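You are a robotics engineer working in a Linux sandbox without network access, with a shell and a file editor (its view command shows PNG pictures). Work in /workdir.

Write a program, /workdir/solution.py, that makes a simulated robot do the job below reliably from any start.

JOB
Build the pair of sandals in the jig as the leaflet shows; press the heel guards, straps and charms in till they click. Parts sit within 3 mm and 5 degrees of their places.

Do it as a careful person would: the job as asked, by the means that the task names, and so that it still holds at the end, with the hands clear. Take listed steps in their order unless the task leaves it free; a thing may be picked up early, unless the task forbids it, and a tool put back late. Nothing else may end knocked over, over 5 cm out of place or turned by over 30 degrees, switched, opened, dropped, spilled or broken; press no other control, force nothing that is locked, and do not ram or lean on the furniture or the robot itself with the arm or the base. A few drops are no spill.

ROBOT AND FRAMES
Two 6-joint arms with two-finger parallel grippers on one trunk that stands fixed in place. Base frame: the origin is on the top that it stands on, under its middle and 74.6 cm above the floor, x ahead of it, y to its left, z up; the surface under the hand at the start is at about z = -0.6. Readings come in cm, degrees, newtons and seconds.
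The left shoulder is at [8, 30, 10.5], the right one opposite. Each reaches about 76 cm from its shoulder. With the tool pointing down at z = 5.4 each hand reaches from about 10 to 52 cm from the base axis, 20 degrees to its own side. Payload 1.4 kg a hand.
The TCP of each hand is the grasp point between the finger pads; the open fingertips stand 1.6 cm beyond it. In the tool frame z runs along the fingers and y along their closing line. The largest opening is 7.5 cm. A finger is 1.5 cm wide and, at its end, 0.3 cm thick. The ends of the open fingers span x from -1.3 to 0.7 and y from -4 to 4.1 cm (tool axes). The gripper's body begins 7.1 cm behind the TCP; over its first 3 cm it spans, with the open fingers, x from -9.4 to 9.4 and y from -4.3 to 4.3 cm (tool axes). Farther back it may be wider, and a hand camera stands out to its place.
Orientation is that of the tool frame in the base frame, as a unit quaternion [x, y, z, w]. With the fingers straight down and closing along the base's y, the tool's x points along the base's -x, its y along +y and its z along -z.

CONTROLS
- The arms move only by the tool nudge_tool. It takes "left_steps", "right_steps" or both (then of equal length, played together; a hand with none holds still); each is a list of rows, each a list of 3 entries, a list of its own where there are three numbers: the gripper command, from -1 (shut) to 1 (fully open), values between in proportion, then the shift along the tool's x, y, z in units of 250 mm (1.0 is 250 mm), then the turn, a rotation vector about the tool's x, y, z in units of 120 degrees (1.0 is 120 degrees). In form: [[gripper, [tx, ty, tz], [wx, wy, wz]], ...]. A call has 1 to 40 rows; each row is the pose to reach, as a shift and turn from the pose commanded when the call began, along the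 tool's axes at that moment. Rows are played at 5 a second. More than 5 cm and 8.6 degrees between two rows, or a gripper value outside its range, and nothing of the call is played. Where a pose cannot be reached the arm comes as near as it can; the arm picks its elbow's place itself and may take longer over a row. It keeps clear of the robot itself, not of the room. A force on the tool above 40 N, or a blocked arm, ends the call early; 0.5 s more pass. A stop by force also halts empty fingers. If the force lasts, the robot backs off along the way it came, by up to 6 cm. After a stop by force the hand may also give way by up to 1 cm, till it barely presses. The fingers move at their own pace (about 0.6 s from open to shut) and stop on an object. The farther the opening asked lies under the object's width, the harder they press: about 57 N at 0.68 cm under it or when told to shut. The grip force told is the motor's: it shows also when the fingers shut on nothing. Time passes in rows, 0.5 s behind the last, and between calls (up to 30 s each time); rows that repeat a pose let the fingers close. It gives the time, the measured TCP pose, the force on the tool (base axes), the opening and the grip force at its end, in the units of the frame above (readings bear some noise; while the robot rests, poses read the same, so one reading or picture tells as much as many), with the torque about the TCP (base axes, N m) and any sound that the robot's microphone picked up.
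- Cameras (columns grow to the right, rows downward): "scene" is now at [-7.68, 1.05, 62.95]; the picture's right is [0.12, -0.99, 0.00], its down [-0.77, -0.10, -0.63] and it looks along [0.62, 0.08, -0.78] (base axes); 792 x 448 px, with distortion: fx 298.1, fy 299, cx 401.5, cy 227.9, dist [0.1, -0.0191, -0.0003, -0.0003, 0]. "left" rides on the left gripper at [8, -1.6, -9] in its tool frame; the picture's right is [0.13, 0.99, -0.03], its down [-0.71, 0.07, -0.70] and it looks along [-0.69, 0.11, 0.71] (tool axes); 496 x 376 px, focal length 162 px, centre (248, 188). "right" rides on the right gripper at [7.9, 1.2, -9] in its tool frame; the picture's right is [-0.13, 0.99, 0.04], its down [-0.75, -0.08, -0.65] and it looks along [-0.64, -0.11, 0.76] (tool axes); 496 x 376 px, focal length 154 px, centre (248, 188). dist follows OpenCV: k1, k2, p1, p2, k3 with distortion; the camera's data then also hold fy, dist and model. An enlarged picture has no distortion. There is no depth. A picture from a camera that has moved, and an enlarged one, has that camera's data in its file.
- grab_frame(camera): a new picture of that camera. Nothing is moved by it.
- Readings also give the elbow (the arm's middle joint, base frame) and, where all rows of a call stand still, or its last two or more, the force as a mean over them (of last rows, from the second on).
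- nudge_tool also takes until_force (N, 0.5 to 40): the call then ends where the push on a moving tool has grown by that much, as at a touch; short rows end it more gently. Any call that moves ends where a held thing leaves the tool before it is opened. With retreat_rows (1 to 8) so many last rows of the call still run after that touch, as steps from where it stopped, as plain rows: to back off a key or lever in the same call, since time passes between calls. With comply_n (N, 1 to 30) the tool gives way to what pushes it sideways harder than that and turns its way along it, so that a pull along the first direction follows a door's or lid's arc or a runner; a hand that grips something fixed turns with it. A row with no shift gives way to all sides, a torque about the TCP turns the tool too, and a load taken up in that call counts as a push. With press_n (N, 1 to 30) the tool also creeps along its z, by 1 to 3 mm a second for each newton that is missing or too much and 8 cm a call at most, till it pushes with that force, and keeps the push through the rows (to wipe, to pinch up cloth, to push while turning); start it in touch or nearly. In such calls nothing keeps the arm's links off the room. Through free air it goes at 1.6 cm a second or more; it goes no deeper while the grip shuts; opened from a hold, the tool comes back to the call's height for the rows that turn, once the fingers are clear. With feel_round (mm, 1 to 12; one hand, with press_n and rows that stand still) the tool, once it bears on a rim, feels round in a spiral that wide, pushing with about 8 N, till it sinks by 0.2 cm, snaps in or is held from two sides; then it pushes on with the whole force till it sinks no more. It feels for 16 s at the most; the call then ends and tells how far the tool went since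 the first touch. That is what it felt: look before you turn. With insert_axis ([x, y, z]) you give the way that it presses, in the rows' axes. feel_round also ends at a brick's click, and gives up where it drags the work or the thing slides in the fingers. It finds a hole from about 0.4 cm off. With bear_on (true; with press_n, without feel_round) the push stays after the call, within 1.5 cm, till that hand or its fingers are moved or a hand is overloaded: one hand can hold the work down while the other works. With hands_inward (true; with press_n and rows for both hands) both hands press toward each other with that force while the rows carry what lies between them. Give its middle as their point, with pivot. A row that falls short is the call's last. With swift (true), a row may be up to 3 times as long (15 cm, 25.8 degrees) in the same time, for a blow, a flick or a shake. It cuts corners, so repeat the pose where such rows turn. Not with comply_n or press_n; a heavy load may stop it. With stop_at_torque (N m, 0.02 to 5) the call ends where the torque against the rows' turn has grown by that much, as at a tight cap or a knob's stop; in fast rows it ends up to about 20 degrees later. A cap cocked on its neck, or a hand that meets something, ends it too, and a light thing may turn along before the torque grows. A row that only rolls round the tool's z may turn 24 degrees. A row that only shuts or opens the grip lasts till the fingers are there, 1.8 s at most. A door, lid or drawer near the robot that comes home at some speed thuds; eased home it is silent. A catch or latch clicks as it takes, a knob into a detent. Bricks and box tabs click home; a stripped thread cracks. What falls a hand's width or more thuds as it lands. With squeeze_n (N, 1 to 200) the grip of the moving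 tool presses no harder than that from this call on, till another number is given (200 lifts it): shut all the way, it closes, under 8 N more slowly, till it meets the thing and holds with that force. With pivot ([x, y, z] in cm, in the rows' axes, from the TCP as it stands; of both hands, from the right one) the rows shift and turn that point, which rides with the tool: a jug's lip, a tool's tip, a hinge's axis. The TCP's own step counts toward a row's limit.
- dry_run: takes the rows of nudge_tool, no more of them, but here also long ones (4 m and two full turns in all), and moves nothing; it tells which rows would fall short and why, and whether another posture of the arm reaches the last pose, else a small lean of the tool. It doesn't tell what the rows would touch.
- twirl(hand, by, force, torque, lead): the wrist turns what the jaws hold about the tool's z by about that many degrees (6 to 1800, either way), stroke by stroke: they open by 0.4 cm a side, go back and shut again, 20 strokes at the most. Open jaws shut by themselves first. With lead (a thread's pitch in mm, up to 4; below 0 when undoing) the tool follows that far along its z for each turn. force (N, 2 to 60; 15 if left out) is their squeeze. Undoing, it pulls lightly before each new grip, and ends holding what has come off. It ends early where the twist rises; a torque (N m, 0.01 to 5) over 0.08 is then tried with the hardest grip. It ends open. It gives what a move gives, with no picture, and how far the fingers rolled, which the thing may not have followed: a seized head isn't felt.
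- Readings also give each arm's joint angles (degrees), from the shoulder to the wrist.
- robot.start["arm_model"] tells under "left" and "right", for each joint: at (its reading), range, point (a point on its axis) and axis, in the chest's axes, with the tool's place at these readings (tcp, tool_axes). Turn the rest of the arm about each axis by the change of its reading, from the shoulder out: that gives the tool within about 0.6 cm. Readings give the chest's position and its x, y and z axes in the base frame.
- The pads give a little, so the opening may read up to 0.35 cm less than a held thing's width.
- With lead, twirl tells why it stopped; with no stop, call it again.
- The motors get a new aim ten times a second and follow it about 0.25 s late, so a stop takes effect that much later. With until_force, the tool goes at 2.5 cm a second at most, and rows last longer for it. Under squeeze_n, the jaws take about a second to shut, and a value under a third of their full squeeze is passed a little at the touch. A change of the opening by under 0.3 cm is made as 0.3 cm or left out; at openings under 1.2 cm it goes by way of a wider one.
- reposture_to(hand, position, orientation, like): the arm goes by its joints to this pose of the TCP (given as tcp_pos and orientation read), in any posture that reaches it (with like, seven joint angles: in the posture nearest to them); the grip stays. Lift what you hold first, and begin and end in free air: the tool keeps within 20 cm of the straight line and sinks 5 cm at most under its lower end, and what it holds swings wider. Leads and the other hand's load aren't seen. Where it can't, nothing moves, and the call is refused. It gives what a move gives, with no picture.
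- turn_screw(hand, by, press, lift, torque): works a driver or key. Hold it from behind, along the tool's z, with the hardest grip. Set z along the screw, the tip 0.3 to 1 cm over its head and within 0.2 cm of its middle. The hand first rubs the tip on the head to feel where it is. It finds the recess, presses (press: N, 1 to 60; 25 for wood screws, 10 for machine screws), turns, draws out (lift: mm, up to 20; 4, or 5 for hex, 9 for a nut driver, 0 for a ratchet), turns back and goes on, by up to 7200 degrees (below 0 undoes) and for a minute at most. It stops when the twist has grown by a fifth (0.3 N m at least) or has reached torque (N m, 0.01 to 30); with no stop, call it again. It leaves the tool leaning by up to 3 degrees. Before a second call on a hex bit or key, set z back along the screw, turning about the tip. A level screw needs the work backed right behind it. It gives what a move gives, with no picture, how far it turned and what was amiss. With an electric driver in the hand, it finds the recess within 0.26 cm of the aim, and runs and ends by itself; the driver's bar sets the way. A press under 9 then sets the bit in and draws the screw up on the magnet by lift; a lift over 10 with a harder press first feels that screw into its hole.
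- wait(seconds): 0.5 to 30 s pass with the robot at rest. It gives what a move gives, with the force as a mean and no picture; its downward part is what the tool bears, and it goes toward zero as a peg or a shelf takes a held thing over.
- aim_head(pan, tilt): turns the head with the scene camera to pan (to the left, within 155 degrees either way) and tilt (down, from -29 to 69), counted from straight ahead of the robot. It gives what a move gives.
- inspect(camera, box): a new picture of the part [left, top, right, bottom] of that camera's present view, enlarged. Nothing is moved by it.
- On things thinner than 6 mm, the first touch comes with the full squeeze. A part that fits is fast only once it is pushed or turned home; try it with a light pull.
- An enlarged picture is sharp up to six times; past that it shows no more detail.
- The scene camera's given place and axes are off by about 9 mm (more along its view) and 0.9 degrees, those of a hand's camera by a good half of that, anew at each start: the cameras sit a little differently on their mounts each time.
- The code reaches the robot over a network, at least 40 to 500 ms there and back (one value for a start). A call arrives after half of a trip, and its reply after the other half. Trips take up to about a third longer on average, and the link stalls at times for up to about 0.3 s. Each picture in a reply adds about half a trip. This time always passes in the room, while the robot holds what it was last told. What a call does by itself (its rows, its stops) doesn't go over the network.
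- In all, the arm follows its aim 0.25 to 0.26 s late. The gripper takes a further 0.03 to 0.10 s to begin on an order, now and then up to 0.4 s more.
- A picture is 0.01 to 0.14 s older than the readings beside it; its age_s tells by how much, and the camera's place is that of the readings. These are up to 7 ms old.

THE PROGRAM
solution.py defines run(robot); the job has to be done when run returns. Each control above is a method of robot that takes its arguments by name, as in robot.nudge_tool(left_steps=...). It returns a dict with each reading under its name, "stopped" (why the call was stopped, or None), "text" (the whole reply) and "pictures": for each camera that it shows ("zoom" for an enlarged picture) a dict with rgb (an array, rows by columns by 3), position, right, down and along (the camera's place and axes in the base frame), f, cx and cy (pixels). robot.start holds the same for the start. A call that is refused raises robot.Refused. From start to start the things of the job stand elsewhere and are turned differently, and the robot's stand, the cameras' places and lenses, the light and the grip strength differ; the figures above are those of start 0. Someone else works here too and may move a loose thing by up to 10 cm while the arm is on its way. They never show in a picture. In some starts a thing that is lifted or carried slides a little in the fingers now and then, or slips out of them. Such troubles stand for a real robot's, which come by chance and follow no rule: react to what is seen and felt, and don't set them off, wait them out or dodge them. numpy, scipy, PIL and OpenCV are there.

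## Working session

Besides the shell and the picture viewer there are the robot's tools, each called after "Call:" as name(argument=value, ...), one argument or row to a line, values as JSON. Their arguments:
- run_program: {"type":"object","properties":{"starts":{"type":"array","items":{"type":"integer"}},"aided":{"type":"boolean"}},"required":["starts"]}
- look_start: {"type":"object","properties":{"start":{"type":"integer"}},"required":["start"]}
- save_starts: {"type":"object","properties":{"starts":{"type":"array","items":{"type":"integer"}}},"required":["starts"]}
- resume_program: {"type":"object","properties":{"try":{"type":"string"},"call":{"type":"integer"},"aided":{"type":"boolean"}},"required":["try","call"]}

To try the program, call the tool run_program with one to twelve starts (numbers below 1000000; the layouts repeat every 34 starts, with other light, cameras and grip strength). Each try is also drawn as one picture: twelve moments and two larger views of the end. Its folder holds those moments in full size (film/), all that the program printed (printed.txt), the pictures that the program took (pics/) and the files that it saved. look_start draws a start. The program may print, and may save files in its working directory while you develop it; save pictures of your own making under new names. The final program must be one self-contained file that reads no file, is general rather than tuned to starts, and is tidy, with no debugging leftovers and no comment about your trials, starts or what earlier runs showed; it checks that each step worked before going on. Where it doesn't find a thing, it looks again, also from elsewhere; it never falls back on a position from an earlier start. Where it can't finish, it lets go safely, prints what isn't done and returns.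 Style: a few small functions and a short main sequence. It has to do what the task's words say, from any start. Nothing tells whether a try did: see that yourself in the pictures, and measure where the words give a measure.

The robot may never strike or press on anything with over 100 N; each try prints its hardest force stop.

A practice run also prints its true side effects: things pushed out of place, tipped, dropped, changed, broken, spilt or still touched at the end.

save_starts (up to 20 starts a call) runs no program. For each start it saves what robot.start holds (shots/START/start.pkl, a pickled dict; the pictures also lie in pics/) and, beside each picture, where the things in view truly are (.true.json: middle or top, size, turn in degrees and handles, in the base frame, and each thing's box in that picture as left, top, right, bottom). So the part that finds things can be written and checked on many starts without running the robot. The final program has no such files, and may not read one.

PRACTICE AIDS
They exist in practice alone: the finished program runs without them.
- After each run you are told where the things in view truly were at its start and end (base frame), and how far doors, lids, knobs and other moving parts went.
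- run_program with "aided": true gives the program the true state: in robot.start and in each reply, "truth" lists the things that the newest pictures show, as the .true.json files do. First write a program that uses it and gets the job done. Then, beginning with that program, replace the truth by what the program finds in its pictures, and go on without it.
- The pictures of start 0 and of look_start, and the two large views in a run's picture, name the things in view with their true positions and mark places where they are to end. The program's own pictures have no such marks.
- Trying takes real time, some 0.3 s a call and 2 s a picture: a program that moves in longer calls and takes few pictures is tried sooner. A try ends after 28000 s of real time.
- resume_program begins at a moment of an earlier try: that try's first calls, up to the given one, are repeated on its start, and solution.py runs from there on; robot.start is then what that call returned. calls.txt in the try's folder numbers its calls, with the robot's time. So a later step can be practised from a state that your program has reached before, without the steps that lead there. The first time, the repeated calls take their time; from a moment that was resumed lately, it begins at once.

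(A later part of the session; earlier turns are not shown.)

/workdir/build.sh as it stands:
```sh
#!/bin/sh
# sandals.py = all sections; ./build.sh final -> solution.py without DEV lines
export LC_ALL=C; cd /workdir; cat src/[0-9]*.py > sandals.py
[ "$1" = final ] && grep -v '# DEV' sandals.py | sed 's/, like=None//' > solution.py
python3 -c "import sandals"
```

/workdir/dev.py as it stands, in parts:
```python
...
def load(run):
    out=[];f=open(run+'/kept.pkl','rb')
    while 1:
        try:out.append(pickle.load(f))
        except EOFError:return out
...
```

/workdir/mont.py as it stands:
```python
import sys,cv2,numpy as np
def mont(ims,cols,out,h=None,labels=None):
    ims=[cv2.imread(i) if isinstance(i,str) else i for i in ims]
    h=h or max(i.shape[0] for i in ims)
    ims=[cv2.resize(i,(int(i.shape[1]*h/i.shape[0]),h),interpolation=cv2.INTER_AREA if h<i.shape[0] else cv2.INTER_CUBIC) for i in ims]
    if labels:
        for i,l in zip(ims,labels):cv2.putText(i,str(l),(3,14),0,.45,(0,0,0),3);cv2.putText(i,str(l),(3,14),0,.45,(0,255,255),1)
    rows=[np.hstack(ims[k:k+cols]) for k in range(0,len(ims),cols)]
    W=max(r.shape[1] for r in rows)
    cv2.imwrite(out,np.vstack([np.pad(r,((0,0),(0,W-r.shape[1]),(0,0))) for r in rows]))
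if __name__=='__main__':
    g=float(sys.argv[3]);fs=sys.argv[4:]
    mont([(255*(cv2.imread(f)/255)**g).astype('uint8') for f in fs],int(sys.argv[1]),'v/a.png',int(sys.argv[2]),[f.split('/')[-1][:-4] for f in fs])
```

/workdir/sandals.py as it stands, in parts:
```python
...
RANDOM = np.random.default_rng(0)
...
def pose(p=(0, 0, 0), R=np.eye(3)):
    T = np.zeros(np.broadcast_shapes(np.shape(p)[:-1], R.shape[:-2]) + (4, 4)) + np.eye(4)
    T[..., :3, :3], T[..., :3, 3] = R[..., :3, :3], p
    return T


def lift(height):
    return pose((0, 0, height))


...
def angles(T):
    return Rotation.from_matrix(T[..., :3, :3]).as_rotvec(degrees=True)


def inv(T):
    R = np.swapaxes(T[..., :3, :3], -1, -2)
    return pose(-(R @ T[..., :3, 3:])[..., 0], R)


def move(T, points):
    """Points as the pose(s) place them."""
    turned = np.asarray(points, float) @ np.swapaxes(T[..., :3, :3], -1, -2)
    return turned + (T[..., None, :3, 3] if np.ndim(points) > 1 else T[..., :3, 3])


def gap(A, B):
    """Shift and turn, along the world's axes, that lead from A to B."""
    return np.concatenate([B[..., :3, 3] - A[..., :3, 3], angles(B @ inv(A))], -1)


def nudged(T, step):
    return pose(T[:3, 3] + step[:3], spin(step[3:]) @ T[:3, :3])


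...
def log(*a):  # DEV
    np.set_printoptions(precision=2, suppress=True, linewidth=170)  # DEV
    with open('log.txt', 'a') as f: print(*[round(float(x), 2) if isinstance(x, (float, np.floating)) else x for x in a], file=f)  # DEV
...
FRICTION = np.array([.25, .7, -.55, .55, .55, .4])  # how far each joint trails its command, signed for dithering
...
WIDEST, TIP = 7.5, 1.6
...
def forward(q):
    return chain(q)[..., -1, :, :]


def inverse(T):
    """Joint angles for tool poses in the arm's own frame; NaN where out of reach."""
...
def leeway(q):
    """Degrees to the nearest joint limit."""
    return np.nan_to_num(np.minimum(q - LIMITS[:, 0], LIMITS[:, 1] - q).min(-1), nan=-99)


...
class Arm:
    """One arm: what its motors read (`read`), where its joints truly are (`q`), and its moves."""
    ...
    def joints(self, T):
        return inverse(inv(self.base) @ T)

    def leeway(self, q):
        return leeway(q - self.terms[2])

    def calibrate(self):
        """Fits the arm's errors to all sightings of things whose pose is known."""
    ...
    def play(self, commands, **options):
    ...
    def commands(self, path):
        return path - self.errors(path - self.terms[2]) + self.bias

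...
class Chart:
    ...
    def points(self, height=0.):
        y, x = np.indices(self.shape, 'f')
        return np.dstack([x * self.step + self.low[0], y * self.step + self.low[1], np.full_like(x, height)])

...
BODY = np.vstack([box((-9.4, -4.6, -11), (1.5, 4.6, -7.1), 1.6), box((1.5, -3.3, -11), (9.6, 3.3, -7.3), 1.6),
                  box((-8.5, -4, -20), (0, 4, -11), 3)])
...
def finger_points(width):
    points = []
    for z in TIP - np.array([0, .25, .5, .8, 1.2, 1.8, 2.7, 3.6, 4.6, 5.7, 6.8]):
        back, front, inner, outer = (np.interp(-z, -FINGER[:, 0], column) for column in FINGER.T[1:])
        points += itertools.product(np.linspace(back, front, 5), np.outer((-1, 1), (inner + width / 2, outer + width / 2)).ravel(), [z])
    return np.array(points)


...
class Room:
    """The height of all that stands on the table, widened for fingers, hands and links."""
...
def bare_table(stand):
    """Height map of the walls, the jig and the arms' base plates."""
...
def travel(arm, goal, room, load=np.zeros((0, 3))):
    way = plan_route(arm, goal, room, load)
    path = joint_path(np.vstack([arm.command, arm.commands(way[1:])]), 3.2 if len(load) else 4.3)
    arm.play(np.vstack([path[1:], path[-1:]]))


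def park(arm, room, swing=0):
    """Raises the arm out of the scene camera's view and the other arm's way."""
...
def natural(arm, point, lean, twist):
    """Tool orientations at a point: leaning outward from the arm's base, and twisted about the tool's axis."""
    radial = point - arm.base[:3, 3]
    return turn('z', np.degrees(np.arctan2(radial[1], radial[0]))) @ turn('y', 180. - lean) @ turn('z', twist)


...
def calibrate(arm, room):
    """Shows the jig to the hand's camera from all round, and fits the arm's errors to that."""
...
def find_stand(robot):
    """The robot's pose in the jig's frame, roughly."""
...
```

```bash
cd /workdir; cp solution.py old/collect3.py; cat > solution.py <<'E'
import sys,pickle,time
sys.path.insert(0,'/workdir')
import sandals
from sandals import *
def run(robot):
    stand=find_stand(robot)
    arms=[Arm(robot,s,stand) for s in('left','right')];arms[0].other,arms[1].other=arms[::-1]
    H=bare_table(stand);x,y,_=np.moveaxis(Room.chart.points(),-1,0);H=np.maximum(H,np.where((x<-11)&(y>15),35,np.where(y>21,10,0))).astype('f')
    room=Room(np.maximum(H,4.7));D=[]
    for a in arms:park(a,room)
    for a in arms:
        band=np.outer((-1,1),abs(FRICTION))
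        for k in range(8):
            p=np.array([RANDOM.uniform(-8,8),RANDOM.uniform(-8,5),14])
            T=pose(p,natural(a,p,RANDOM.choice([0,15,30]),RANDOM.uniform(-60,60)));q=a.joints(T)
            if a.leeway(q)<5:continue
            travel(a,q,room)
            for n in range(3):
                goal=inverse(inv(a.base)@lift((-2,-2.3,-3)[n])@nudged(T,RANDOM.normal(0,(.1,.1,0,.5,.5,.5))*(n==1)))
                if leeway(goal)<2:continue
                for it in range(5):
                    miss=goal-a.read;r0=a.read;c0=a.command;t0=a.reply['time_s']
                    edge=np.where(miss>0,band[1],band[0]);go=abs(miss)>.025
                    c=np.where(go,goal+edge*(1 if it else .9),c0)
                    rows=list(np.linspace(c0,c,5 if it==0 else 3)[1:])+[c]
                    a.play(rows)
                    moved=a.read-r0;lag=c-a.read
                    for j in range(6):
                        if go[j]:band[int(miss[j]>0),j]=lag[j]
                    D.append((a.side,k,n,it,goal,r0,c0,c,a.read,a.reply['time_s']-t0,a.reply[a.side+'_contact_force']))
        park(a,room)
    pickle.dump(D,open('data.pkl','wb'))
E
./build.sh
```

```text
(no output)
```

Call:
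run_program(
  starts=[0,7],
)

```text
start 0: the program ran to its end; ended at 209 s after 152 calls; force stops 0; side effects: none; picture: runs/021_start0/film.png
truly, at the start (base frame, cm): left-foot sandal sole middle [42.6, -45.7, 0.5], turned -108.0 degrees; round heel cushion middle [41.9, 19.6, -0.2], turned 24.0 degrees; square toe cushion middle [21.4, 4.5, -0.2], turned 162.0 degrees; left-foot footbed middle [20.2, 20.3, -0.1], turned 94.0 degrees; right-foot sandal sole middle [35.5, 40.5, 0.5], turned -61.0 degrees; round heel cushion middle [38.9, -17.7, -0.2], turned -42.0 degrees; square toe cushion middle [46.6, -20.1, -0.2], turned 146.0 degrees; right-foot footbed middle [58.6, -26.1, -0.1], turned 175.0 degrees; orange heel guard middle [33.8, -26.8, 0.5], turned 134.0 degrees; orange sandal strap middle [33.3, 15.5, 1.7], turned 85.0 degrees; yellow star charm middle [21.1, -10.3, 0.1], turned -25.0 degrees; blue ball charm middle [38.1, -14.3, 0.5], turned 117.0 degrees; white cloud charm middle [45.8, 10.0, 0.0], turned 38.0 degrees; teal heel guard middle [15.2, -7.8, 0.5], turned -8.0 degrees; teal sandal strap middle [17.3, -31.9, 1.7], turned -153.0 degrees; purple flower charm middle [60.1, -26.5, 1.0], turned 105.0 degrees
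truly, at the end (base frame, cm): left-foot sandal sole middle [42.6, -45.7, 0.5], turned -108.0 degrees; round heel cushion middle [41.9, 19.6, -0.2], turned 24.0 degrees; square toe cushion middle [21.4, 4.5, -0.2], turned 162.0 degrees; left-foot footbed middle [20.2, 20.3, -0.1], turned 94.0 degrees; right-foot sandal sole middle [35.5, 40.5, 0.5], turned -61.0 degrees; round heel cushion middle [38.9, -17.7, -0.2], turned -42.0 degrees; square toe cushion middle [46.6, -20.1, -0.2], turned 146.0 degrees; right-foot footbed middle [58.6, -26.1, -0.1], turned 175.0 degrees; orange heel guard middle [33.8, -26.8, 0.5], turned 134.0 degrees; orange sandal strap middle [33.3, 15.5, 1.7], turned 85.0 degrees; yellow star charm middle [21.1, -10.3, 0.1], turned -25.0 degrees; blue ball charm middle [38.1, -14.3, 0.5], turned 117.0 degrees; white cloud charm middle [45.8, 10.0, 0.0], turned 38.0 degrees; teal heel guard middle [15.2, -7.8, 0.5], turned -8.0 degrees; teal sandal strap middle [17.3, -31.9, 1.7], turned -153.0 degrees; purple flower charm middle [60.1, -26.5, 1.0], turned 105.0 degrees

start 7: the program ran to its end; ended at 264 s after 184 calls; force stops 0; side effects: none; picture: runs/021_start7/film.png
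truly, at the start (base frame, cm): left-foot sandal sole middle [29.0, 44.7, 0.3], turned 100.0 degrees; round heel cushion middle [23.6, -0.7, -0.4], turned 90.0 degrees; square toe cushion middle [17.6, 22.0, -0.4], turned -73.0 degrees; left-foot footbed middle [20.5, 35.2, -0.3], turned -113.0 degrees; right-foot sandal sole middle [38.3, -39.3, 0.3], turned 128.0 degrees; round heel cushion middle [21.3, -27.7, -0.4], turned 146.0 degrees; square toe cushion middle [25.6, -15.0, -0.4], turned -42.0 degrees; right-foot footbed middle [38.4, -20.1, -0.3], turned -78.0 degrees; orange heel guard middle [14.5, -5.2, 0.3], turned -178.0 degrees; orange sandal strap middle [32.0, 24.3, 1.6], turned 178.0 degrees; yellow star charm middle [18.6, 17.5, 0.0], turned -152.0 degrees; blue ball charm middle [24.0, 20.9, 0.0], turned 92.0 degrees; white cloud charm middle [42.0, -18.4, 0.7], turned -133.0 degrees; teal heel guard middle [19.0, 10.6, 0.3], turned -50.0 degrees; teal sandal strap middle [52.1, -23.1, 1.6], turned -21.0 degrees; purple flower charm middle [46.2, -11.2, 0.0], turned -169.0 degrees
truly, at the end (base frame, cm): left-foot sandal sole middle [29.0, 44.7, 0.3], turned 100.0 degrees; round heel cushion middle [23.6, -0.7, -0.4], turned 90.0 degrees; square toe cushion middle [17.6, 22.0, -0.4], turned -73.0 degrees; left-foot footbed middle [20.5, 35.2, -0.3], turned -113.0 degrees; right-foot sandal sole middle [38.3, -39.3, 0.3], turned 128.0 degrees; round heel cushion middle [21.3, -27.7, -0.4], turned 146.0 degrees; square toe cushion middle [25.6, -15.0, -0.4], turned -42.0 degrees; right-foot footbed middle [38.4, -20.1, -0.3], turned -78.0 degrees; orange heel guard middle [14.5, -5.2, 0.3], turned -178.0 degrees; orange sandal strap middle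 [32.0, 24.3, 1.6], turned 178.0 degrees; yellow star charm middle [18.6, 17.5, 0.0], turned -152.0 degrees; blue ball charm middle [24.0, 20.9, 0.0], turned 92.0 degrees; white cloud charm middle [42.0, -18.4, 0.7], turned -133.0 degrees; teal heel guard middle [19.0, 10.6, 0.3], turned -50.0 degrees; teal sandal strap middle [52.1, -23.1, 1.6], turned -21.0 degrees; purple flower charm middle [46.2, -11.2, 0.0], turned -169.0 degrees
```

```bash
cd /workdir; cat > t23.py <<'E'
from dev import *
D=sum([pickle.load(open(f'runs/021_start{s}/data.pkl','rb')) for s in(0,7)],[])
for n in range(3):
  for it in range(5):
    E=np.array([gap(forward(d[4]),forward(d[8])) for d in D if d[2]==n and d[3]==it]);J=np.array([d[8]-d[4] for d in D if d[2]==n and d[3]==it])
    print(n,it,len(E),'mm',10*np.sqrt((E[:,:3]**2).mean(0)),'J',np.sqrt((J**2).mean(0)),'t %.1f'%np.mean([d[9] for d in D if d[3]==it]))
for d in D[15:45]:print(d[2],d[3],'miss',d[4]-d[5],'dcmd',d[7]-d[6],'moved',d[8]-d[5],'lag',d[7]-d[8])
E
python3 t23.py
```

```text
0 0 20 mm [1.02 1.58 2.15] J [0.18 0.35 0.62 0.44 0.25 0.24] t 1.6
0 1 20 mm [0.87 0.84 1.8 ] J [0.12 0.17 0.42 0.36 0.17 0.13] t 1.2
0 2 20 mm [0.76 0.9  1.79] J [0.09 0.19 0.44 0.31 0.19 0.17] t 1.2
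0 3 20 mm [0.84 0.82 1.7 ] J [0.1  0.15 0.32 0.23 0.15 0.1 ] t 1.2
0 4 20 mm [0.87 0.93 1.97] J [0.1  0.19 0.38 0.23 0.08 0.11] t 1.2
1 0 20 mm [0.79 0.95 1.84] J [0.11 0.24 0.42 0.36 0.28 0.15] t 1.6
1 1 20 mm [0.59 0.86 1.21] J [0.07 0.21 0.39 0.28 0.14 0.11] t 1.2
1 2 20 mm [0.8  0.62 1.78] J [0.05 0.15 0.41 0.3  0.14 0.17] t 1.2
1 3 20 mm [0.81 0.73 1.71] J [0.08 0.09 0.34 0.24 0.1  0.11] t 1.2
1 4 20 mm [0.85 0.86 2.06] J [0.07 0.09 0.47 0.27 0.11 0.13] t 1.2
2 0 20 mm [0.86 0.7  1.59] J [0.11 0.23 0.47 0.53 0.24 0.14] t 1.6
2 1 20 mm [0.66 0.57 1.42] J [0.07 0.16 0.34 0.3  0.13 0.11] t 1.2
2 2 20 mm [0.95 0.84 1.43] J [0.08 0.16 0.4  0.26 0.16 0.16] t 1.2
2 3 20 mm [1.22 0.68 1.14] J [0.11 0.13 0.31 0.26 0.18 0.11] t 1.2
2 4 20 mm [1.04 0.8  1.13] J [0.08 0.15 0.32 0.23 0.17 0.11] t 1.2
0 0 miss [ 0.37 -1.08  5.6  -5.04  0.37 -0.45] dcmd [ 0.08 -1.    5.76 -5.27  0.09 -0.19] moved [ 0.25 -0.83  5.38 -4.71  0.18 -0.11] lag [ 0.2  -1.34  0.95 -1.13  0.28 -0.53]
0 1 miss [ 0.12 -0.25  0.22 -0.33  0.18 -0.34] dcmd [ 0.12 -0.25  0.22 -0.33  0.18 -0.34] moved [ 0.08 -0.47  0.72 -0.99  0.12 -0.38] lag [ 0.25 -1.12  0.45 -0.47  0.35 -0.49]
0 2 miss [ 0.05  0.22 -0.5   0.66  0.06  0.04] dcmd [ 0.05  1.98 -1.25  1.34  0.06  0.85] moved [-0.05  0.1  -0.42  0.88 -0.12  0.12] lag [ 0.35  0.76 -0.38 -0.    0.53  0.25]
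0 3 miss [ 0.1   0.12 -0.08 -0.22  0.18 -0.08] dcmd [ 0.1   0.12 -0.08 -0.68  0.18 -0.81] moved [ 0.29  0.4  -0.48  0.02  0.4  -0.21] lag [ 0.16  0.48  0.02 -0.7   0.3  -0.35]
0 4 miss [-0.19 -0.28  0.4  -0.24 -0.22  0.14] dcmd [-0.3  -1.88  0.83 -0.24 -0.75  0.73] moved [-0.06 -0.12  0.05 -0.14 -0.1   0.1 ] lag [-0.09 -1.28  0.8  -0.81 -0.35  0.29]
1 0 miss [-0.48  0.21  0.44 -0.54 -1.37 -0.09] dcmd [-0.47  1.92  0.36 -0.46 -1.33 -0.7 ] moved [-0.24  0.1   1.24 -1.26 -1.08 -0.1 ] lag [-0.32  0.55 -0.09 -0.01 -0.6  -0.31]
1 1 miss [-0.24  0.12 -0.81  0.72 -0.29  0.  ] dcmd [-0.24  0.12 -0.71  0.72 -0.29  0.  ] moved [-0.09 -0.05 -0.03  0.35 -0.23  0.01] lag [-0.47  0.72 -0.76  0.36 -0.65 -0.33]
1 2 miss [-0.15  0.17 -0.78  0.36 -0.05 -0.01] dcmd [-0.15  0.17 -0.78  0.36 -0.05  0.  ] moved [-0.16  0.28 -1.08  0.53 -0.07 -0.  ] lag [-0.45  0.61 -0.46  0.19 -0.63 -0.32]
1 3 miss [ 0.01 -0.11  0.3  -0.17  0.02 -0.01] dcmd [ 0.   -2.    0.68 -0.37  0.    0.  ] moved [-0.08 -0.13 -0.3   0.21 -0.01 -0.03] lag [-0.37 -1.26  0.51 -0.39 -0.62 -0.3 ]
1 4 miss [ 0.1   0.02  0.59 -0.38  0.03  0.02] dcmd [ 0.63  0.    0.59 -0.38  0.95  0.  ] moved [ 0.28  0.02  0.42 -0.28  0.22 -0.28] lag [-0.03 -1.28  0.68 -0.5   0.12 -0.01]
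2 0 miss [ 0.16 -0.38  2.37 -1.94  1.06  0.43] dcmd [ 0.16 -0.23  2.3  -1.89  1.05  0.71] moved [-0.05 -0.31  2.27 -1.54  0.57  0.3 ] lag [ 0.18 -1.2   0.72 -0.84  0.6   0.4 ]
2 1 miss [ 0.21 -0.07  0.11 -0.4   0.49  0.14] dcmd [ 0.21 -0.07  0.11 -0.4   0.49  0.14] moved [ 0.18 -0.18  0.32 -0.29  0.62  0.11] lag [ 0.21 -1.1   0.5  -0.95  0.47  0.42]
2 2 miss [ 0.03  0.1  -0.21 -0.11 -0.13  0.03] dcmd [ 0.03  1.81 -1.18 -0.11 -1.23  0.03] moved [ 0.16  0.1  -0.41 -0.21 -0.19  0.18] lag [ 0.07  0.62 -0.27 -0.85 -0.57  0.27]
2 3 miss [-0.14  0.01  0.2   0.1   0.06 -0.15] dcmd [-0.66  0.    0.97  1.14  1.1  -0.74] moved [-0.35  0.04  0.12  0.34  0.19 -0.3 ] lag [-0.24  0.57  0.58 -0.05  0.34 -0.17]
2 4 miss [ 0.22 -0.04  0.08 -0.24 -0.13  0.15] dcmd [ 0.53 -1.71  0.08 -1.04 -1.04  0.58] moved [ 0.3  -0.22  0.4  -0.53 -0.3   0.21] lag [-0.01 -0.92  0.26 -0.56 -0.4   0.2 ]
0 0 miss [-0.33 -0.36  5.   -4.11  0.4  -0.42] dcmd [-0.21 -0.35  4.64 -4.78  0.29 -0.15] moved [-0.41 -0.31  4.84 -4.16  0.21 -0.38] lag [-0.14 -0.89  0.4  -0.45  0.5  -0.19]
0 1 miss [ 0.08 -0.06  0.16  0.05  0.2  -0.04] dcmd [ 0.2  -0.06  0.16  0.45  0.2  -0.04] moved [0.16 0.08 0.09 0.09 0.17 0.01] lag [-0.1  -1.03  0.48 -0.09  0.52 -0.23]
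0 2 miss [-0.09 -0.14  0.08 -0.04  0.02 -0.04] dcmd [-0.13 -0.14  0.08 -0.4   0.   -0.04] moved [-0.1  -0.04  0.04  0.    0.02 -0.  ] lag [-0.12 -1.13  0.52 -0.5   0.5  -0.27]
0 3 miss [ 0.01 -0.1   0.04 -0.04  0.   -0.04] dcmd [ 0.   -0.1   0.04 -0.04  0.   -0.04] moved [ 0.03  0.   -0.   -0.    0.02  0.  ] lag [-0.16 -1.23  0.56 -0.53  0.48 -0.31]
0 4 miss [-0.02 -0.1   0.04 -0.04 -0.02 -0.04] dcmd [ 0.   -0.1   0.04 -0.04  0.   -0.04] moved [-0.08 -0.44  0.17 -0.29 -0.02 -0.12] lag [-0.07 -0.89  0.43 -0.28  0.5  -0.24]
1 0 miss [ 0.02  0.41  0.38 -0.03  0.13  0.11] dcmd [ 0.    1.85  0.33 -0.    0.1   0.53] moved [ 0.02  0.1   0.61 -0.19  0.08  0.01] lag [-0.1   0.86  0.15 -0.09  0.52  0.28]
1 1 miss [ 0.    0.31 -0.24  0.16  0.04  0.1 ] dcmd [ 0.    0.31 -0.66  0.16  0.04  0.1 ] moved [ 0.03  0.27 -0.04  0.07  0.01  0.  ] lag [-0.13  0.9  -0.46 -0.    0.55  0.38]
1 2 miss [-0.03  0.04 -0.2   0.09  0.03  0.1 ] dcmd [-0.03  0.04 -0.2   0.09  0.03  0.1 ] moved [-0.06  0.14 -0.09 -0.   -0.    0.01] lag [-0.09  0.81 -0.58  0.09  0.58  0.47]
1 3 miss [ 0.03 -0.1  -0.11  0.09  0.03  0.09] dcmd [ 0.03 -1.79 -0.11  0.09  0.03  0.09] moved [ 0.03 -0.09 -0.28  0.32  0.21  0.39] lag [-0.1  -0.9  -0.41 -0.14  0.41  0.17]
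1 4 miss [ 0.   -0.01  0.17 -0.23 -0.17 -0.3 ] dcmd [ 0.    0.    0.73 -0.18 -0.98 -0.7 ] moved [ 0.11 -0.01 -0.   -0.   -0.11 -0.18] lag [-0.21 -0.89  0.32 -0.31 -0.47 -0.36]
2 0 miss [-0.07  0.11  1.7  -2.15 -0.2  -0.15] dcmd [ 0.06  1.73  1.67 -2.11 -0.15 -0.12] moved [-0.01  0.16  1.4  -1.78 -0.21 -0.11] lag [-0.13  0.68  0.58 -0.65 -0.41 -0.36]
2 1 miss [-0.05 -0.05  0.29 -0.37  0.01 -0.04] dcmd [-0.05 -1.63  0.29 -0.37  0.   -0.04] moved [-0.1  -0.09  0.19 -0.3  -0.19 -0.1 ] lag [-0.09 -0.86  0.69 -0.72 -0.22 -0.3 ]
2 2 miss [ 0.04  0.04  0.1  -0.07  0.2   0.06] dcmd [ 0.04  1.58  0.1  -0.07  0.83  0.53] moved [-0.09  0.1   0.2  -0.3   0.3   0.07] lag [ 0.03  0.62  0.59 -0.49  0.31  0.16]
2 3 miss [ 0.13 -0.06 -0.09  0.23 -0.1  -0.01] dcmd [ 0.13 -1.53 -1.1   0.58 -0.82  0.  ] moved [ 0.2  -0.11 -0.02 -0.03 -0.21 -0.07] lag [-0.04 -0.8  -0.48  0.12 -0.3   0.23]
2 4 miss [-0.07  0.06 -0.07  0.26  0.11  0.06] dcmd [-0.13  1.48 -0.07  0.26  0.72 -0.01] moved [-0.    0.09 -0.09  0.03  0.51  0.18] lag [-0.17  0.59 -0.47  0.35 -0.09  0.04]
```

```bash
cd /workdir; cat > t24.py <<'E'
from dev import *
def jac(q):
    P=forward(q+np.r_[np.zeros((1,6)),.01*np.eye(6)]);return gap(P[0],P[1:]).T/.01*np.array([1,1,1,*[np.pi/180]*3])[:,None]   # cm/deg, rad/deg
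for s in(0,7):
  for side in('left','right'):
    D=[d for d in pickle.load(open(f'runs/021_start{s}/data.pkl','rb')) if d[10] is not None and d[0]==side]
    A=np.vstack([np.c_[np.linalg.inv(jac(d[8])).T[:3]*(d[8]-d[7]),np.linalg.inv(jac(d[8])).T[:3]] for d in D]);b=np.concatenate([d[10] for d in D])
    x=np.linalg.lstsq(A,b,rcond=None)[0];print(s,side,len(D),'K (N cm/deg^2)',x[:6],'Nm/rad',x[:6]*57.3**2/100,'off',x[6:],'res',(A@x-b).std(),b.std())
E
python3 t24.py; ls runs; grep -il "sound\|click" runs/*/calls.txt | head; head -c 1500 runs/021_start0/calls.txt
```

```text
0 left 90 K (N cm/deg^2) [ 1.19  1.16  0.1   0.18  0.15 -0.25] Nm/rad [38.91 37.96  3.36  5.93  4.91 -8.2 ] off [ 9.41  2.28  2.52  2.33 -4.47 -8.41] res 1.7121198219767844 2.4368340847609935
0 right 45 K (N cm/deg^2) [-0.3   1.04  0.14  0.27  0.75 -0.09] Nm/rad [-9.77 34.29  4.57  8.98 24.47 -2.8 ] off [ 1770.58   -21.72   -21.62   -21.76  -461.76 -1709.43] res 1.562371833907534 2.2190639285051854
7 left 90 K (N cm/deg^2) [ 0.68  1.12  0.79 -0.05  0.4  -0.08] Nm/rad [22.46 36.92 25.92 -1.51 13.21 -2.67] off [-34.52   0.99   1.09   1.1   12.88  32.34] res 1.2159940552365496 2.088369911890345
7 right 75 K (N cm/deg^2) [ 1.49  0.73  0.65 -0.23 -0.2  -0.09] Nm/rad [48.95 23.94 21.44 -7.56 -6.64 -3.  ] off [ 3.46  0.92  0.93  0.91 -1.68 -2.97] res 1.599592951299136 2.1999351730067183
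002_start1
004_start0
005_start0
006_start0
007_start0
008_start0
009_start0
009_start1
010_start0
010_start12
010_start6
010_start7
011_start0
012_start0
013_start0
014_start0
016_start2
017_start10
017_start2
018_start1
018_start12
018_start13
018_start17
018_start18
018_start20
018_start24
018_start27
018_start28
018_start3
018_start5
018_start7
019_start13
020_start13
021_start0
021_start7
1 1.2 s aim_head
2 1.3 s grab_frame
3 2.1 s reposture_to
4 3.0 s reposture_to
5 5.6 s nudge_tool
6 8.2 s nudge_tool
7 12.2 s nudge_tool
8 13.8 s nudge_tool
9 15.0 s nudge_tool
10 16.2 s nudge_tool
11 17.4 s nudge_tool
12 18.6 s nudge_tool
13 20.2 s nudge_tool
14 21.4 s nudge_tool
15 22.6 s nudge_tool
16 23.8 s nudge_tool
17 25.0 s nudge_tool
18 26.6 s nudge_tool
19 27.8 s nudge_tool
20 29.0 s nudge_tool
21 30.2 s nudge_tool
22 31.4 s nudge_tool
23 34.0 s nudge_tool
24 35.6 s nudge_tool
25 36.8 s nudge_tool
26 38.0 s nudge_tool
27 39.2 s nudge_tool
28 40.4 s nudge_tool
29 42.0 s nudge_tool
30 43.2 s nudge_tool
31 44.4 s nudge_tool
32 45.6 s nudge_tool
33 46.8 s nudge_tool
34 48.4 s nudge_tool
35 49.6 s nudge_tool
36 50.8 s nudge_tool
37 52.0 s nudge_tool
38 53.2 s nudge_tool
39 55.2 s nudge_tool
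40 56.8 s nudge_tool
41 58.0 s nudge_tool
42 59.2 s nudge_tool
43 60.4 s nudge_tool
44 61.6 s nudge_tool
45 63.2 s nudge_tool
46 64.4 s nudge_tool
47 65.6 s nudge_tool
48 66.8 s nudge_tool
49 68.0 s nudge_tool
50 69.6 s nudge_tool
51 70.8 s nudge_tool
52 72.0 s nudge_tool
53 73.2 s nudge_tool
54 74.4 s nudge_tool
55 76.6 s nudge_tool
56 78.2 s nudge_tool
57 79.4 s nudge_tool
58 80.6 s nudge_tool
59 81.8 s nudge_tool
60 83.0 s nudge_tool
61 84.7 s nudge_tool
62 86.2 s nudge_tool
63 87.4 s nudge_tool
64 88.6 s nudge_tool
65 89.8 s nudge_tool
66 91.4 s nudge_tool
67 92.6 s nudge_tool
68 93.8 s nudge_tool
69 95.0 s nudge_tool
70 96.2 s nudge_tool
71 98.2 s nudge_tool
72 99.8 s nudge_tool
7
```

```bash
cd /workdir; cat > solution.py <<'E'
import sys,pickle,time
sys.path.insert(0,'/workdir')
import sandals
from sandals import *
def run(robot):
    stand=find_stand(robot)
    arms=[Arm(robot,s,stand) for s in('left','right')];arms[0].other,arms[1].other=arms[::-1]
    H=bare_table(stand);x,y,_=np.moveaxis(Room.chart.points(),-1,0);H=np.maximum(H,np.where((x<-11)&(y>15),35,np.where(y>21,10,0))).astype('f')
    room=Room(np.maximum(H,4.7));D=[]
    for a in arms:park(a,room)
    for a in arms:
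        calibrate(a,room);a.grip=-1
        for lean,tw in((0,0),(30,0),(0,80),(25,-70)):
            p=np.array([0,-5,9.]);R=natural(a,p,lean,tw);T=pose(p-R[:3,2]*TIP,R);q=a.joints(T)
            if a.leeway(q)<5:continue
            travel(a,q,room)
            path=a.joints(pose(np.outer(np.linspace(0,-7.8,17)[1:],(0,0,1)))@T)
            a.play(a.commands(path))
            for depth in(8,8.6,9.2,9.8,10.4,9.2,8,7):
                c=a.commands(a.joints(lift(-depth)@T))
                s=np.r_[np.linspace(3,1,10),0,0]*(-1)**np.arange(12)
                try:a.play(c+np.outer(s,FRICTION))
                except Trouble as e:log(e)
                r=a.reply;D.append((a.side,lean,tw,depth,a.command,a.read,r[a.side+'_contact_force'],r.get(a.side+'_mean force'),r[a.side+'_torque'],a.tool,T))
            a.play(a.commands(path[::-1][1::2]))
        log(a.reply['text'])
        a.grip=1;park(a,room)
    pickle.dump(D,open('data.pkl','wb'))
E
```

```text
(no output)
```

Call:
run_program(
  starts=[0,7],
)

```text
start 0: the program ran to its end; ended at 316 s after 121 calls; force stops 0; side effects: none; picture: runs/022_start0/film.png
truly, at the start (base frame, cm): left-foot sandal sole middle [42.6, -45.7, 0.5], turned -108.0 degrees; round heel cushion middle [41.9, 19.6, -0.2], turned 24.0 degrees; square toe cushion middle [21.4, 4.5, -0.2], turned 162.0 degrees; left-foot footbed middle [20.2, 20.3, -0.1], turned 94.0 degrees; right-foot sandal sole middle [35.5, 40.5, 0.5], turned -61.0 degrees; round heel cushion middle [38.9, -17.7, -0.2], turned -42.0 degrees; square toe cushion middle [46.6, -20.1, -0.2], turned 146.0 degrees; right-foot footbed middle [58.6, -26.1, -0.1], turned 175.0 degrees; orange heel guard middle [33.8, -26.8, 0.5], turned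 134.0 degrees; orange sandal strap middle [33.3, 15.5, 1.7], turned 85.0 degrees; yellow star charm middle [21.1, -10.3, 0.1], turned -25.0 degrees; blue ball charm middle [38.1, -14.3, 0.5], turned 117.0 degrees; white cloud charm middle [45.8, 10.0, 0.0], turned 38.0 degrees; teal heel guard middle [15.2, -7.8, 0.5], turned -8.0 degrees; teal sandal strap middle [17.3, -31.9, 1.7], turned -153.0 degrees; purple flower charm middle [60.1, -26.5, 1.0], turned 105.0 degrees
truly, at the end (base frame, cm): left-foot sandal sole middle [42.6, -45.7, 0.5], turned -108.0 degrees; round heel cushion middle [41.9, 19.6, -0.2], turned 24.0 degrees; square toe cushion middle [21.4, 4.5, -0.2], turned 162.0 degrees; left-foot footbed middle [20.2, 20.3, -0.1], turned 94.0 degrees; right-foot sandal sole middle [35.5, 40.5, 0.5], turned -61.0 degrees; round heel cushion middle [38.9, -17.7, -0.2], turned -42.0 degrees; square toe cushion middle [46.6, -20.1, -0.2], turned 146.0 degrees; right-foot footbed middle [58.6, -26.1, -0.1], turned 175.0 degrees; orange heel guard middle [33.8, -26.8, 0.5], turned 134.0 degrees; orange sandal strap middle [33.3, 15.5, 1.7], turned 85.0 degrees; yellow star charm middle [21.1, -10.3, 0.1], turned -25.0 degrees; blue ball charm middle [38.1, -14.3, 0.5], turned 117.0 degrees; white cloud charm middle [45.8, 10.0, 0.0], turned 38.0 degrees; teal heel guard middle [15.2, -7.8, 0.5], turned -8.0 degrees; teal sandal strap middle [17.3, -31.9, 1.7], turned -153.0 degrees; purple flower charm middle [60.1, -26.5, 1.0], turned 105.0 degrees

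start 7: the program ran to its end; ended at 321 s after 121 calls; force stops 0; side effects: none; picture: runs/022_start7/film.png
truly, at the start (base frame, cm): left-foot sandal sole middle [29.0, 44.7, 0.3], turned 100.0 degrees; round heel cushion middle [23.6, -0.7, -0.4], turned 90.0 degrees; square toe cushion middle [17.6, 22.0, -0.4], turned -73.0 degrees; left-foot footbed middle [20.5, 35.2, -0.3], turned -113.0 degrees; right-foot sandal sole middle [38.3, -39.3, 0.3], turned 128.0 degrees; round heel cushion middle [21.3, -27.7, -0.4], turned 146.0 degrees; square toe cushion middle [25.6, -15.0, -0.4], turned -42.0 degrees; right-foot footbed middle [38.4, -20.1, -0.3], turned -78.0 degrees; orange heel guard middle [14.5, -5.2, 0.3], turned -178.0 degrees; orange sandal strap middle [32.0, 24.3, 1.6], turned 178.0 degrees; yellow star charm middle [18.6, 17.5, 0.0], turned -152.0 degrees; blue ball charm middle [24.0, 20.9, 0.0], turned 92.0 degrees; white cloud charm middle [42.0, -18.4, 0.7], turned -133.0 degrees; teal heel guard middle [19.0, 10.6, 0.3], turned -50.0 degrees; teal sandal strap middle [52.1, -23.1, 1.6], turned -21.0 degrees; purple flower charm middle [46.2, -11.2, 0.0], turned -169.0 degrees
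truly, at the end (base frame, cm): left-foot sandal sole middle [29.0, 44.7, 0.3], turned 100.0 degrees; round heel cushion middle [23.6, -0.7, -0.4], turned 90.0 degrees; square toe cushion middle [17.6, 22.0, -0.4], turned -73.0 degrees; left-foot footbed middle [20.5, 35.2, -0.3], turned -113.0 degrees; right-foot sandal sole middle [38.3, -39.3, 0.3], turned 128.0 degrees; round heel cushion middle [21.3, -27.7, -0.4], turned 146.0 degrees; square toe cushion middle [25.6, -15.0, -0.4], turned -42.0 degrees; right-foot footbed middle [38.4, -20.1, -0.3], turned -78.0 degrees; orange heel guard middle [14.5, -5.2, 0.3], turned -178.0 degrees; orange sandal strap middle [32.0, 24.3, 1.6], turned 178.0 degrees; yellow star charm middle [18.6, 17.5, 0.0], turned -152.0 degrees; blue ball charm middle [24.0, 20.9, 0.0], turned 92.0 degrees; white cloud charm middle [42.0, -18.4, 0.7], turned -133.0 degrees; teal heel guard middle [19.0, 10.6, 0.3], turned -50.0 degrees; teal sandal strap middle [52.1, -23.1, 1.6], turned -21.0 degrees; purple flower charm middle [46.2, -11.2, 0.0], turned -169.0 degrees
```

```bash
cd /workdir; cat > t24.py <<'E'
from dev import *
def jac(q):
    P=forward(q+np.r_[np.zeros((1,6)),.01*np.eye(6)]);return gap(P[0],P[1:]).T/.01*np.array([1,1,1,*[np.pi/180]*3])[:,None]   # cm/deg, rad/deg
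for s in(0,7):
    D=pickle.load(open(f'runs/022_start{s}/data.pkl','rb'))
    tau=np.array([jac(d[5]).T@np.r_[d[7] if d[7] is not None else d[6],100*np.array(d[8])] for d in D]);lag=np.array([d[5]-d[4] for d in D])
    for j in range(6):
        p=np.polyfit(lag[:,j],tau[:,j],1);print(j,p,'Nm/rad %.0f'%(p[0]*32.8),'res %.2f'%(np.polyval(p,lag[:,j])-tau[:,j]).std(),'lag sd %.2f'%lag[:,j].std())
    if s==0:
      for d in D[:32]:print(d[1:4],'F',d[7],'lag',d[5]-d[4],'tip',move(d[9],(0,0,TIP))-(0,-5,0),angles(d[9]@inv(d[10])))
E
python3 t24.py; tail -c 900 runs/022_start0/log.txt
```

```text
0 [ 1.98 -0.06] Nm/rad 65 res 0.58 lag sd 0.23
1 [ 2.21 -0.04] Nm/rad 72 res 0.83 lag sd 1.17
2 [2.33 0.05] Nm/rad 76 res 1.05 lag sd 0.47
3 [0.31 0.06] Nm/rad 10 res 0.56 lag sd 1.03
4 [ 0.25 -0.02] Nm/rad 8 res 0.22 lag sd 0.59
5 [0.2  0.01] Nm/rad 7 res 0.10 lag sd 0.21
(30, 0, 8) F None lag [-0.06 -0.14 -0.12 -0.53 -0.39 -0.17] tip [0.23 0.23 1.26] [ 0.69 -0.48  0.27]
(30, 0, 8.6) F None lag [-0.02 -0.9  -0.27 -0.15 -0.38 -0.14] tip [0.27 0.29 1.25] [ 1.03 -0.91  0.29]
(30, 0, 9.2) F None lag [-0.07 -1.66 -0.5   0.52 -0.29  0.08] tip [0.31 0.22 1.22] [ 1.26 -1.12 -0.08]
(30, 0, 9.8) F None lag [-0.02 -2.48 -0.67  1.11 -0.4   0.11] tip [0.27 0.3  1.21] [ 1.6  -1.37  0.02]
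(30, 0, 10.4) F None lag [ 0.01 -3.07 -1.31  2.27 -0.26 -0.18] tip [0.34 0.28 1.2 ] [ 1.4  -1.61  0.29]
(30, 0, 9.2) F None lag [ 0.07 -1.5  -0.72  0.6  -0.32  0.17] tip [0.25 0.42 1.21] [ 1.32 -1.05  0.07]
(30, 0, 8) F None lag [-0.04 -0.27  0.03 -0.36 -0.11  0.02] tip [0.15 0.1  1.25] [ 0.48 -0.42 -0.03]
(30, 0, 7) F None lag [ 0.1   0.07  0.32 -0.2   0.1   0.19] tip [-0.16  0.01  1.8 ] [-0.1   0.16 -0.1 ]
(25, -70, 8) F None lag [ 0.01 -0.1  -0.03 -0.21  0.05 -0.12] tip [0.1  0.09 1.14] [ 0.16 -0.32  0.13]
(25, -70, 8.6) F None lag [ 0.17 -0.84 -0.11  0.1   0.52  0.01] tip [0.12 0.13 1.12] [ 0.26 -0.97 -0.01]
(25, -70, 9.2) F None lag [ 0.29 -1.36 -0.65  0.94  0.84  0.11] tip [0.17 0.19 1.08] [ 0.25 -1.3  -0.1 ]
(25, -70, 9.8) F None lag [ 0.45 -2.1  -0.88  1.54  1.18  0.24] tip [0.17 0.22 1.06] [ 0.34 -1.72 -0.22]
(25, -70, 10.4) F None lag [ 0.53 -2.92 -1.06  2.24  1.37  0.16] tip [0.19 0.21 1.05] [ 0.4  -2.09 -0.15]
(25, -70, 9.2) F None lag [ 0.22 -1.35 -0.65  0.84  0.67  0.02] tip [0.21 0.21 1.07] [ 0.38 -1.28 -0.01]
(25, -70, 8) F None lag [-0.01  0.02 -0.17 -0.14  0.15 -0.11] tip [0.16 0.06 1.12] [ 0.05 -0.34  0.03]
(25, -70, 7) F None lag [ 0.15  0.28 -0.1   0.23  0.03  0.15] tip [-0.18  0.07  1.8 ] [-0.27  0.34  0.06]
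(0, 0, 8) F None lag [ 0.08 -0.02 -0.07 -0.16  0.11  0.1 ] tip [-0.09  0.03  1.01] [ 0.23  0.04 -0.01]
(0, 0, 8.6) F None lag [ 0.02 -0.65 -0.44  0.55  0.01 -0.01] tip [-0.06  0.03  1.  ] [0.35 0.32 0.05]
(0, 0, 9.2) F None lag [ 0.03 -1.31 -0.74  1.15  0.12  0.07] tip [-0.06  0.06  0.96] [ 0.7   0.46 -0.04]
(0, 0, 9.8) F None lag [-0.05 -1.71 -1.45  2.21  0.01 -0.04] tip [-0.03  0.09  0.93] [ 0.63  0.58 -0.01]
(0, 0, 10.4) F None lag [-0.   -2.68 -1.34  2.52  0.1  -0.06] tip [-0.05  0.07  0.91] [1.11 0.87 0.11]
(0, 0, 9.2) F None lag [-0.07 -1.48 -0.56  1.02  0.02  0.07] tip [-0.01  0.09  0.99] [ 0.7   0.63 -0.19]
(0, 0, 8) F None lag [ 0.03  0.07 -0.19  0.04  0.12 -0.11] tip [-0.01  0.04  1.  ] [ 0.1  -0.11  0.2 ]
(0, 0, 7) F None lag [-0.05  0.57 -0.74  0.32  0.01 -0.  ] tip [-0.03  0.13  1.89] [-0.18 -0.19 -0.09]
(30, 0, 8) F None lag [ 0.08 -0.64 -0.26  0.3   0.11  0.02] tip [-0.09  0.02  1.46] [0.44 0.27 0.05]
(30, 0, 8.6) F None lag [ 0.14 -1.33 -0.87  1.45  0.32 -0.1 ] tip [-0.09  0.04  1.43] [0.73 0.16 0.17]
(30, 0, 9.2) F None lag [ 0.13 -2.36 -0.86  1.85  0.3   0.19] tip [-0.12  0.03  1.39] [ 1.03  0.72 -0.17]
(30, 0, 9.8) F None lag [-0.08 -3.25 -1.2   2.76 -0.11 -0.11] tip [-0.05  0.09  1.37] [1.11 1.07 0.09]
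(30, 0, 10.4) F None lag [ 0.24 -4.21 -1.33  3.39  0.27 -0.02] tip [-0.2  -0.03  1.32] [1.65 1.14 0.25]
(30, 0, 9.2) F None lag [ 0.   -2.45 -0.69  1.55  0.27 -0.12] tip [-0.03  0.16  1.4 ] [1.31 0.75 0.01]
(30, 0, 8) F None lag [-0.01 -0.43 -0.41  0.03  0.01 -0.18] tip [-0.15  0.21  1.46] [0.63 0.4  0.19]
(30, 0, 7) F None lag [ 0.12  0.09  0.28 -0.02  0.1  -0.04] tip [ 0.08 -0.21  1.76] [-0.21 -0.38  0.19]
0 [2.93 0.12] Nm/rad 96 res 0.55 lag sd 0.25
1 [2.38 0.21] Nm/rad 78 res 0.73 lag sd 1.25
2 [2.66 0.25] Nm/rad 87 res 0.89 lag sd 0.60
3 [0.2  0.34] Nm/rad 7 res 0.57 lag sd 1.32
4 [0.21 0.03] Nm/rad 7 res 0.18 lag sd 0.59
5 [0.41 0.03] Nm/rad 13 res 0.10 lag sd 0.19
2  1.23 -1.46]
 [-0.    0.08  0.33  0.12  0.3   0.01]
 [-0.15 -0.03  0.02 -0.01 -0.05 -0.1 ]]
time_s: 312.1
left_tcp_pos: [26.4, 30.35, 37.04]
left_orientation: [-0.022, 0.881, 0.01, 0.472]
left_contact_force: [0.9, -1.0, 0.0]
left_torque: [-0.03, -0.08, -0.01]
left_grip_width: 7.49
left_gripper_force: 0.0
left_joint angles: [1.1, -30.5, 0.0, 78.8, 75.5, 93.1, 2.3]
left_elbow: [-5.38, 30.21, 33.2]
right_tcp_pos: [31.99, -3.85, 8.86]
right_orientation: [0.816, -0.539, 0.028, -0.208]
right_contact_force: [0.3, -0.2, -2.3]
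right_torque: [0.05, -0.06, -0.01]
right_grip_width: 0.0
right_gripper_force: 43.1
right_joint angles: [51.7, 4.4, 0.0, 111.4, 40.0, 91.1, -61.6]
right_elbow: [8.51, -26.8, 36.82]
right joints allow a turn about the tool's z of: [190.0, -50.0]
chest position: [-0.01, 0.01, 10.51]
chest axes: [[1.0, 0.0, 0.0], [0.0, 1.0, 0.0], [0.0, 0.0, 1.0]]
head pan, tilt: [-0.1, 60.1]
```

```bash
cd /workdir; cat > t24.py <<'E'
from dev import *
for s in(0,7):
    D=pickle.load(open(f'runs/022_start{s}/data.pkl','rb'))
    for d in D:
        if d[3] in(8.6,10.4):print(s,d[:4],'F',d[6],'low %.2f'%move(d[9],finger_points(0))[:,2].min(),'body %.1f'%move(d[9],BODY)[:,2].min(),move(d[9],(0,0,TIP))-(0,-5,0))
E
python3 t24.py; grep -A5 calibrated runs/022_start0/log.txt
```

```text
0 ('left', 30, 0, 8.6) F [-1.4, 1.4, 4.4] low 0.91 body 3.8 [0.27 0.29 1.25]
0 ('left', 30, 0, 10.4) F [-4.4, 6.8, 11.6] low 0.85 body 3.6 [0.34 0.28 1.2 ]
0 ('left', 25, -70, 8.6) F [-2.1, 2.4, 2.9] low 0.94 body 6.4 [0.12 0.13 1.12]
0 ('left', 25, -70, 10.4) F [-1.8, 5.6, 12.8] low 0.87 body 6.2 [0.19 0.21 1.05]
0 ('right', 0, 0, 8.6) F [-0.3, 0.2, 2.3] low 0.99 body 9.7 [-0.06  0.03  1.  ]
0 ('right', 0, 0, 10.4) F [-0.3, -0.9, 8.5] low 0.90 body 9.6 [-0.05  0.07  0.91]
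0 ('right', 30, 0, 8.6) F [-1.0, -2.2, 7.6] low 1.10 body 4.2 [-0.09  0.04  1.43]
0 ('right', 30, 0, 10.4) F [-8.2, -8.0, 16.9] low 0.98 body 3.8 [-0.2  -0.03  1.32]
0 ('right', 0, 80, 8.6) F [2.0, -0.1, 2.6] low 1.04 body 9.6 [-0.07  0.01  1.05]
0 ('right', 0, 80, 10.4) F [-0.6, -1.5, 10.4] low 0.96 body 9.5 [-0.14 -0.03  0.96]
0 ('right', 25, -70, 8.6) F [-1.8, -2.3, 4.3] low 1.14 body 6.6 [-0.1  -0.04  1.31]
0 ('right', 25, -70, 10.4) F [-9.8, -4.9, 15.7] low 1.00 body 6.4 [-0.16 -0.05  1.17]
7 ('left', 0, 0, 8.6) F [-2.0, 2.6, 3.1] low 1.10 body 9.8 [-0.08 -0.2   1.1 ]
7 ('left', 0, 0, 10.4) F [-0.3, 0.4, 10.8] low 1.05 body 9.7 [-0.04 -0.24  1.06]
7 ('left', 30, 0, 8.6) F [-2.0, 2.6, 9.4] low 1.17 body 4.2 [ 0.04 -0.01  1.5 ]
7 ('left', 30, 0, 10.4) F [-7.3, 5.9, 21.9] low 1.11 body 4.0 [-0.02  0.09  1.45]
7 ('left', 0, 80, 8.6) F [-1.4, 2.5, 3.5] low 1.19 body 9.8 [0.01 0.01 1.19]
7 ('left', 0, 80, 10.4) F [-3.9, 2.6, 13.1] low 1.10 body 9.5 [0.04 0.   1.11]
7 ('left', 25, -70, 8.6) F [-3.5, 4.3, 7.1] low 1.24 body 6.7 [-0.07 -0.13  1.41]
7 ('left', 25, -70, 10.4) F [-3.8, 12.6, 21.7] low 1.16 body 6.7 [-0.08 -0.11  1.33]
7 ('right', 30, 0, 8.6) F [-1.5, -3.0, 1.3] low 0.83 body 3.9 [-0.15  0.17  1.16]
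7 ('right', 30, 0, 10.4) F [-3.8, -3.9, 12.8] low 0.75 body 3.6 [-0.27  0.09  1.1 ]
7 ('right', 25, -70, 8.6) F [-0.8, 0.2, 2.5] low 0.82 body 6.3 [-0.16  0.19  0.99]
7 ('right', 25, -70, 10.4) F [-5.7, -1.4, 10.4] low 0.70 body 6.1 [-0.24  0.1   0.88]
calibrated left [1.11 0.7  1.09 0.92 0.53 0.61] [196.5 185.5 180.5] 
 [[ 0.14 -1.68 -0.18  1.61  0.37  1.88]
 [ 0.22  0.04 -0.16 -0.45 -0.52 -0.52]
 [ 0.    0.74  0.24 -1.19  2.27  1.36]
 [-0.    0.04 -0.    0.31  0.25  0.01]
 [-0.16 -0.03 -0.   -0.01 -0.02 -0.07]]
--
calibrated right [0.81 0.63 1.85 1.02 1.59 0.71] [150.  147.5 146.5] 
 [[ 0.2   0.05 -0.04  1.19  0.02  1.61]
 [-0.35 -0.09  0.67 -0.38  0.07  0.13]
 [ 0.    0.39 -1.64 -0.12  1.23 -1.46]
 [-0.    0.08  0.33  0.12  0.3   0.01]
 [-0.15 -0.03  0.02 -0.01 -0.05 -0.1 ]]
```

```bash
cd /workdir; ls runs/022_start0 runs/022_start0/film; ls runs/022_start0/pics | head -8; cat runs/022_start0/printed.txt | head -5; python3 -c "
import json,glob
f=sorted(glob.glob('shots/0/pics/*scene.true.json'))[0];d=json.load(open(f));print({k:v for k,v in d.items() if k!='things'});print(d['things'][:2]);print([t['name'] for t in d['things']])"; du -sh runs; df -h . | tail -1
```

```text
runs/022_start0:
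calls.txt
data.pkl
film
film.png
kept.pkl
log.txt
pics
printed.txt
solution.py

runs/022_start0/film:
00_0s.png
01_16s.png
02_43s.png
03_62s.png
04_81s.png
05_99s.png
06_125s.png
07_152s.png
08_188s.png
09_223s.png
10_282s.png
11_316s.png
000_left.json
000_left.png
000_right.json
000_right.png
000_scene.json
000_scene.png
002_scene.json
002_scene.png
{'time_s': 0.0}
[{'name': 'left-foot sandal sole', 'centre': [42.6, -45.7, 0.5], 'size': [7.0, 17.0, 2.1], 'yaw': -108.0, 'tilt': 0, 'foot_top_z': [-0.6, 1.5], 'box': [594, 219, 630, 277]}, {'name': 'round heel cushion', 'centre': [41.9, 19.6, -0.2], 'size': [3.0, 3.0, 0.8], 'yaw': 24.0, 'tilt': 0, 'foot_top_z': [-0.6, 0.2], 'box': [350, 222, 362, 231]}]
['left-foot sandal sole', 'round heel cushion', 'square toe cushion', 'left-foot footbed', 'right-foot sandal sole', 'round heel cushion', 'square toe cushion', 'right-foot footbed', 'orange heel guard', 'orange sandal strap', 'yellow star charm', 'blue ball charm', 'white cloud charm', 'teal heel guard', 'teal sandal strap', 'purple flower charm']
962M	runs
/dev/vda        252G  2.6G   79G   4% /
```

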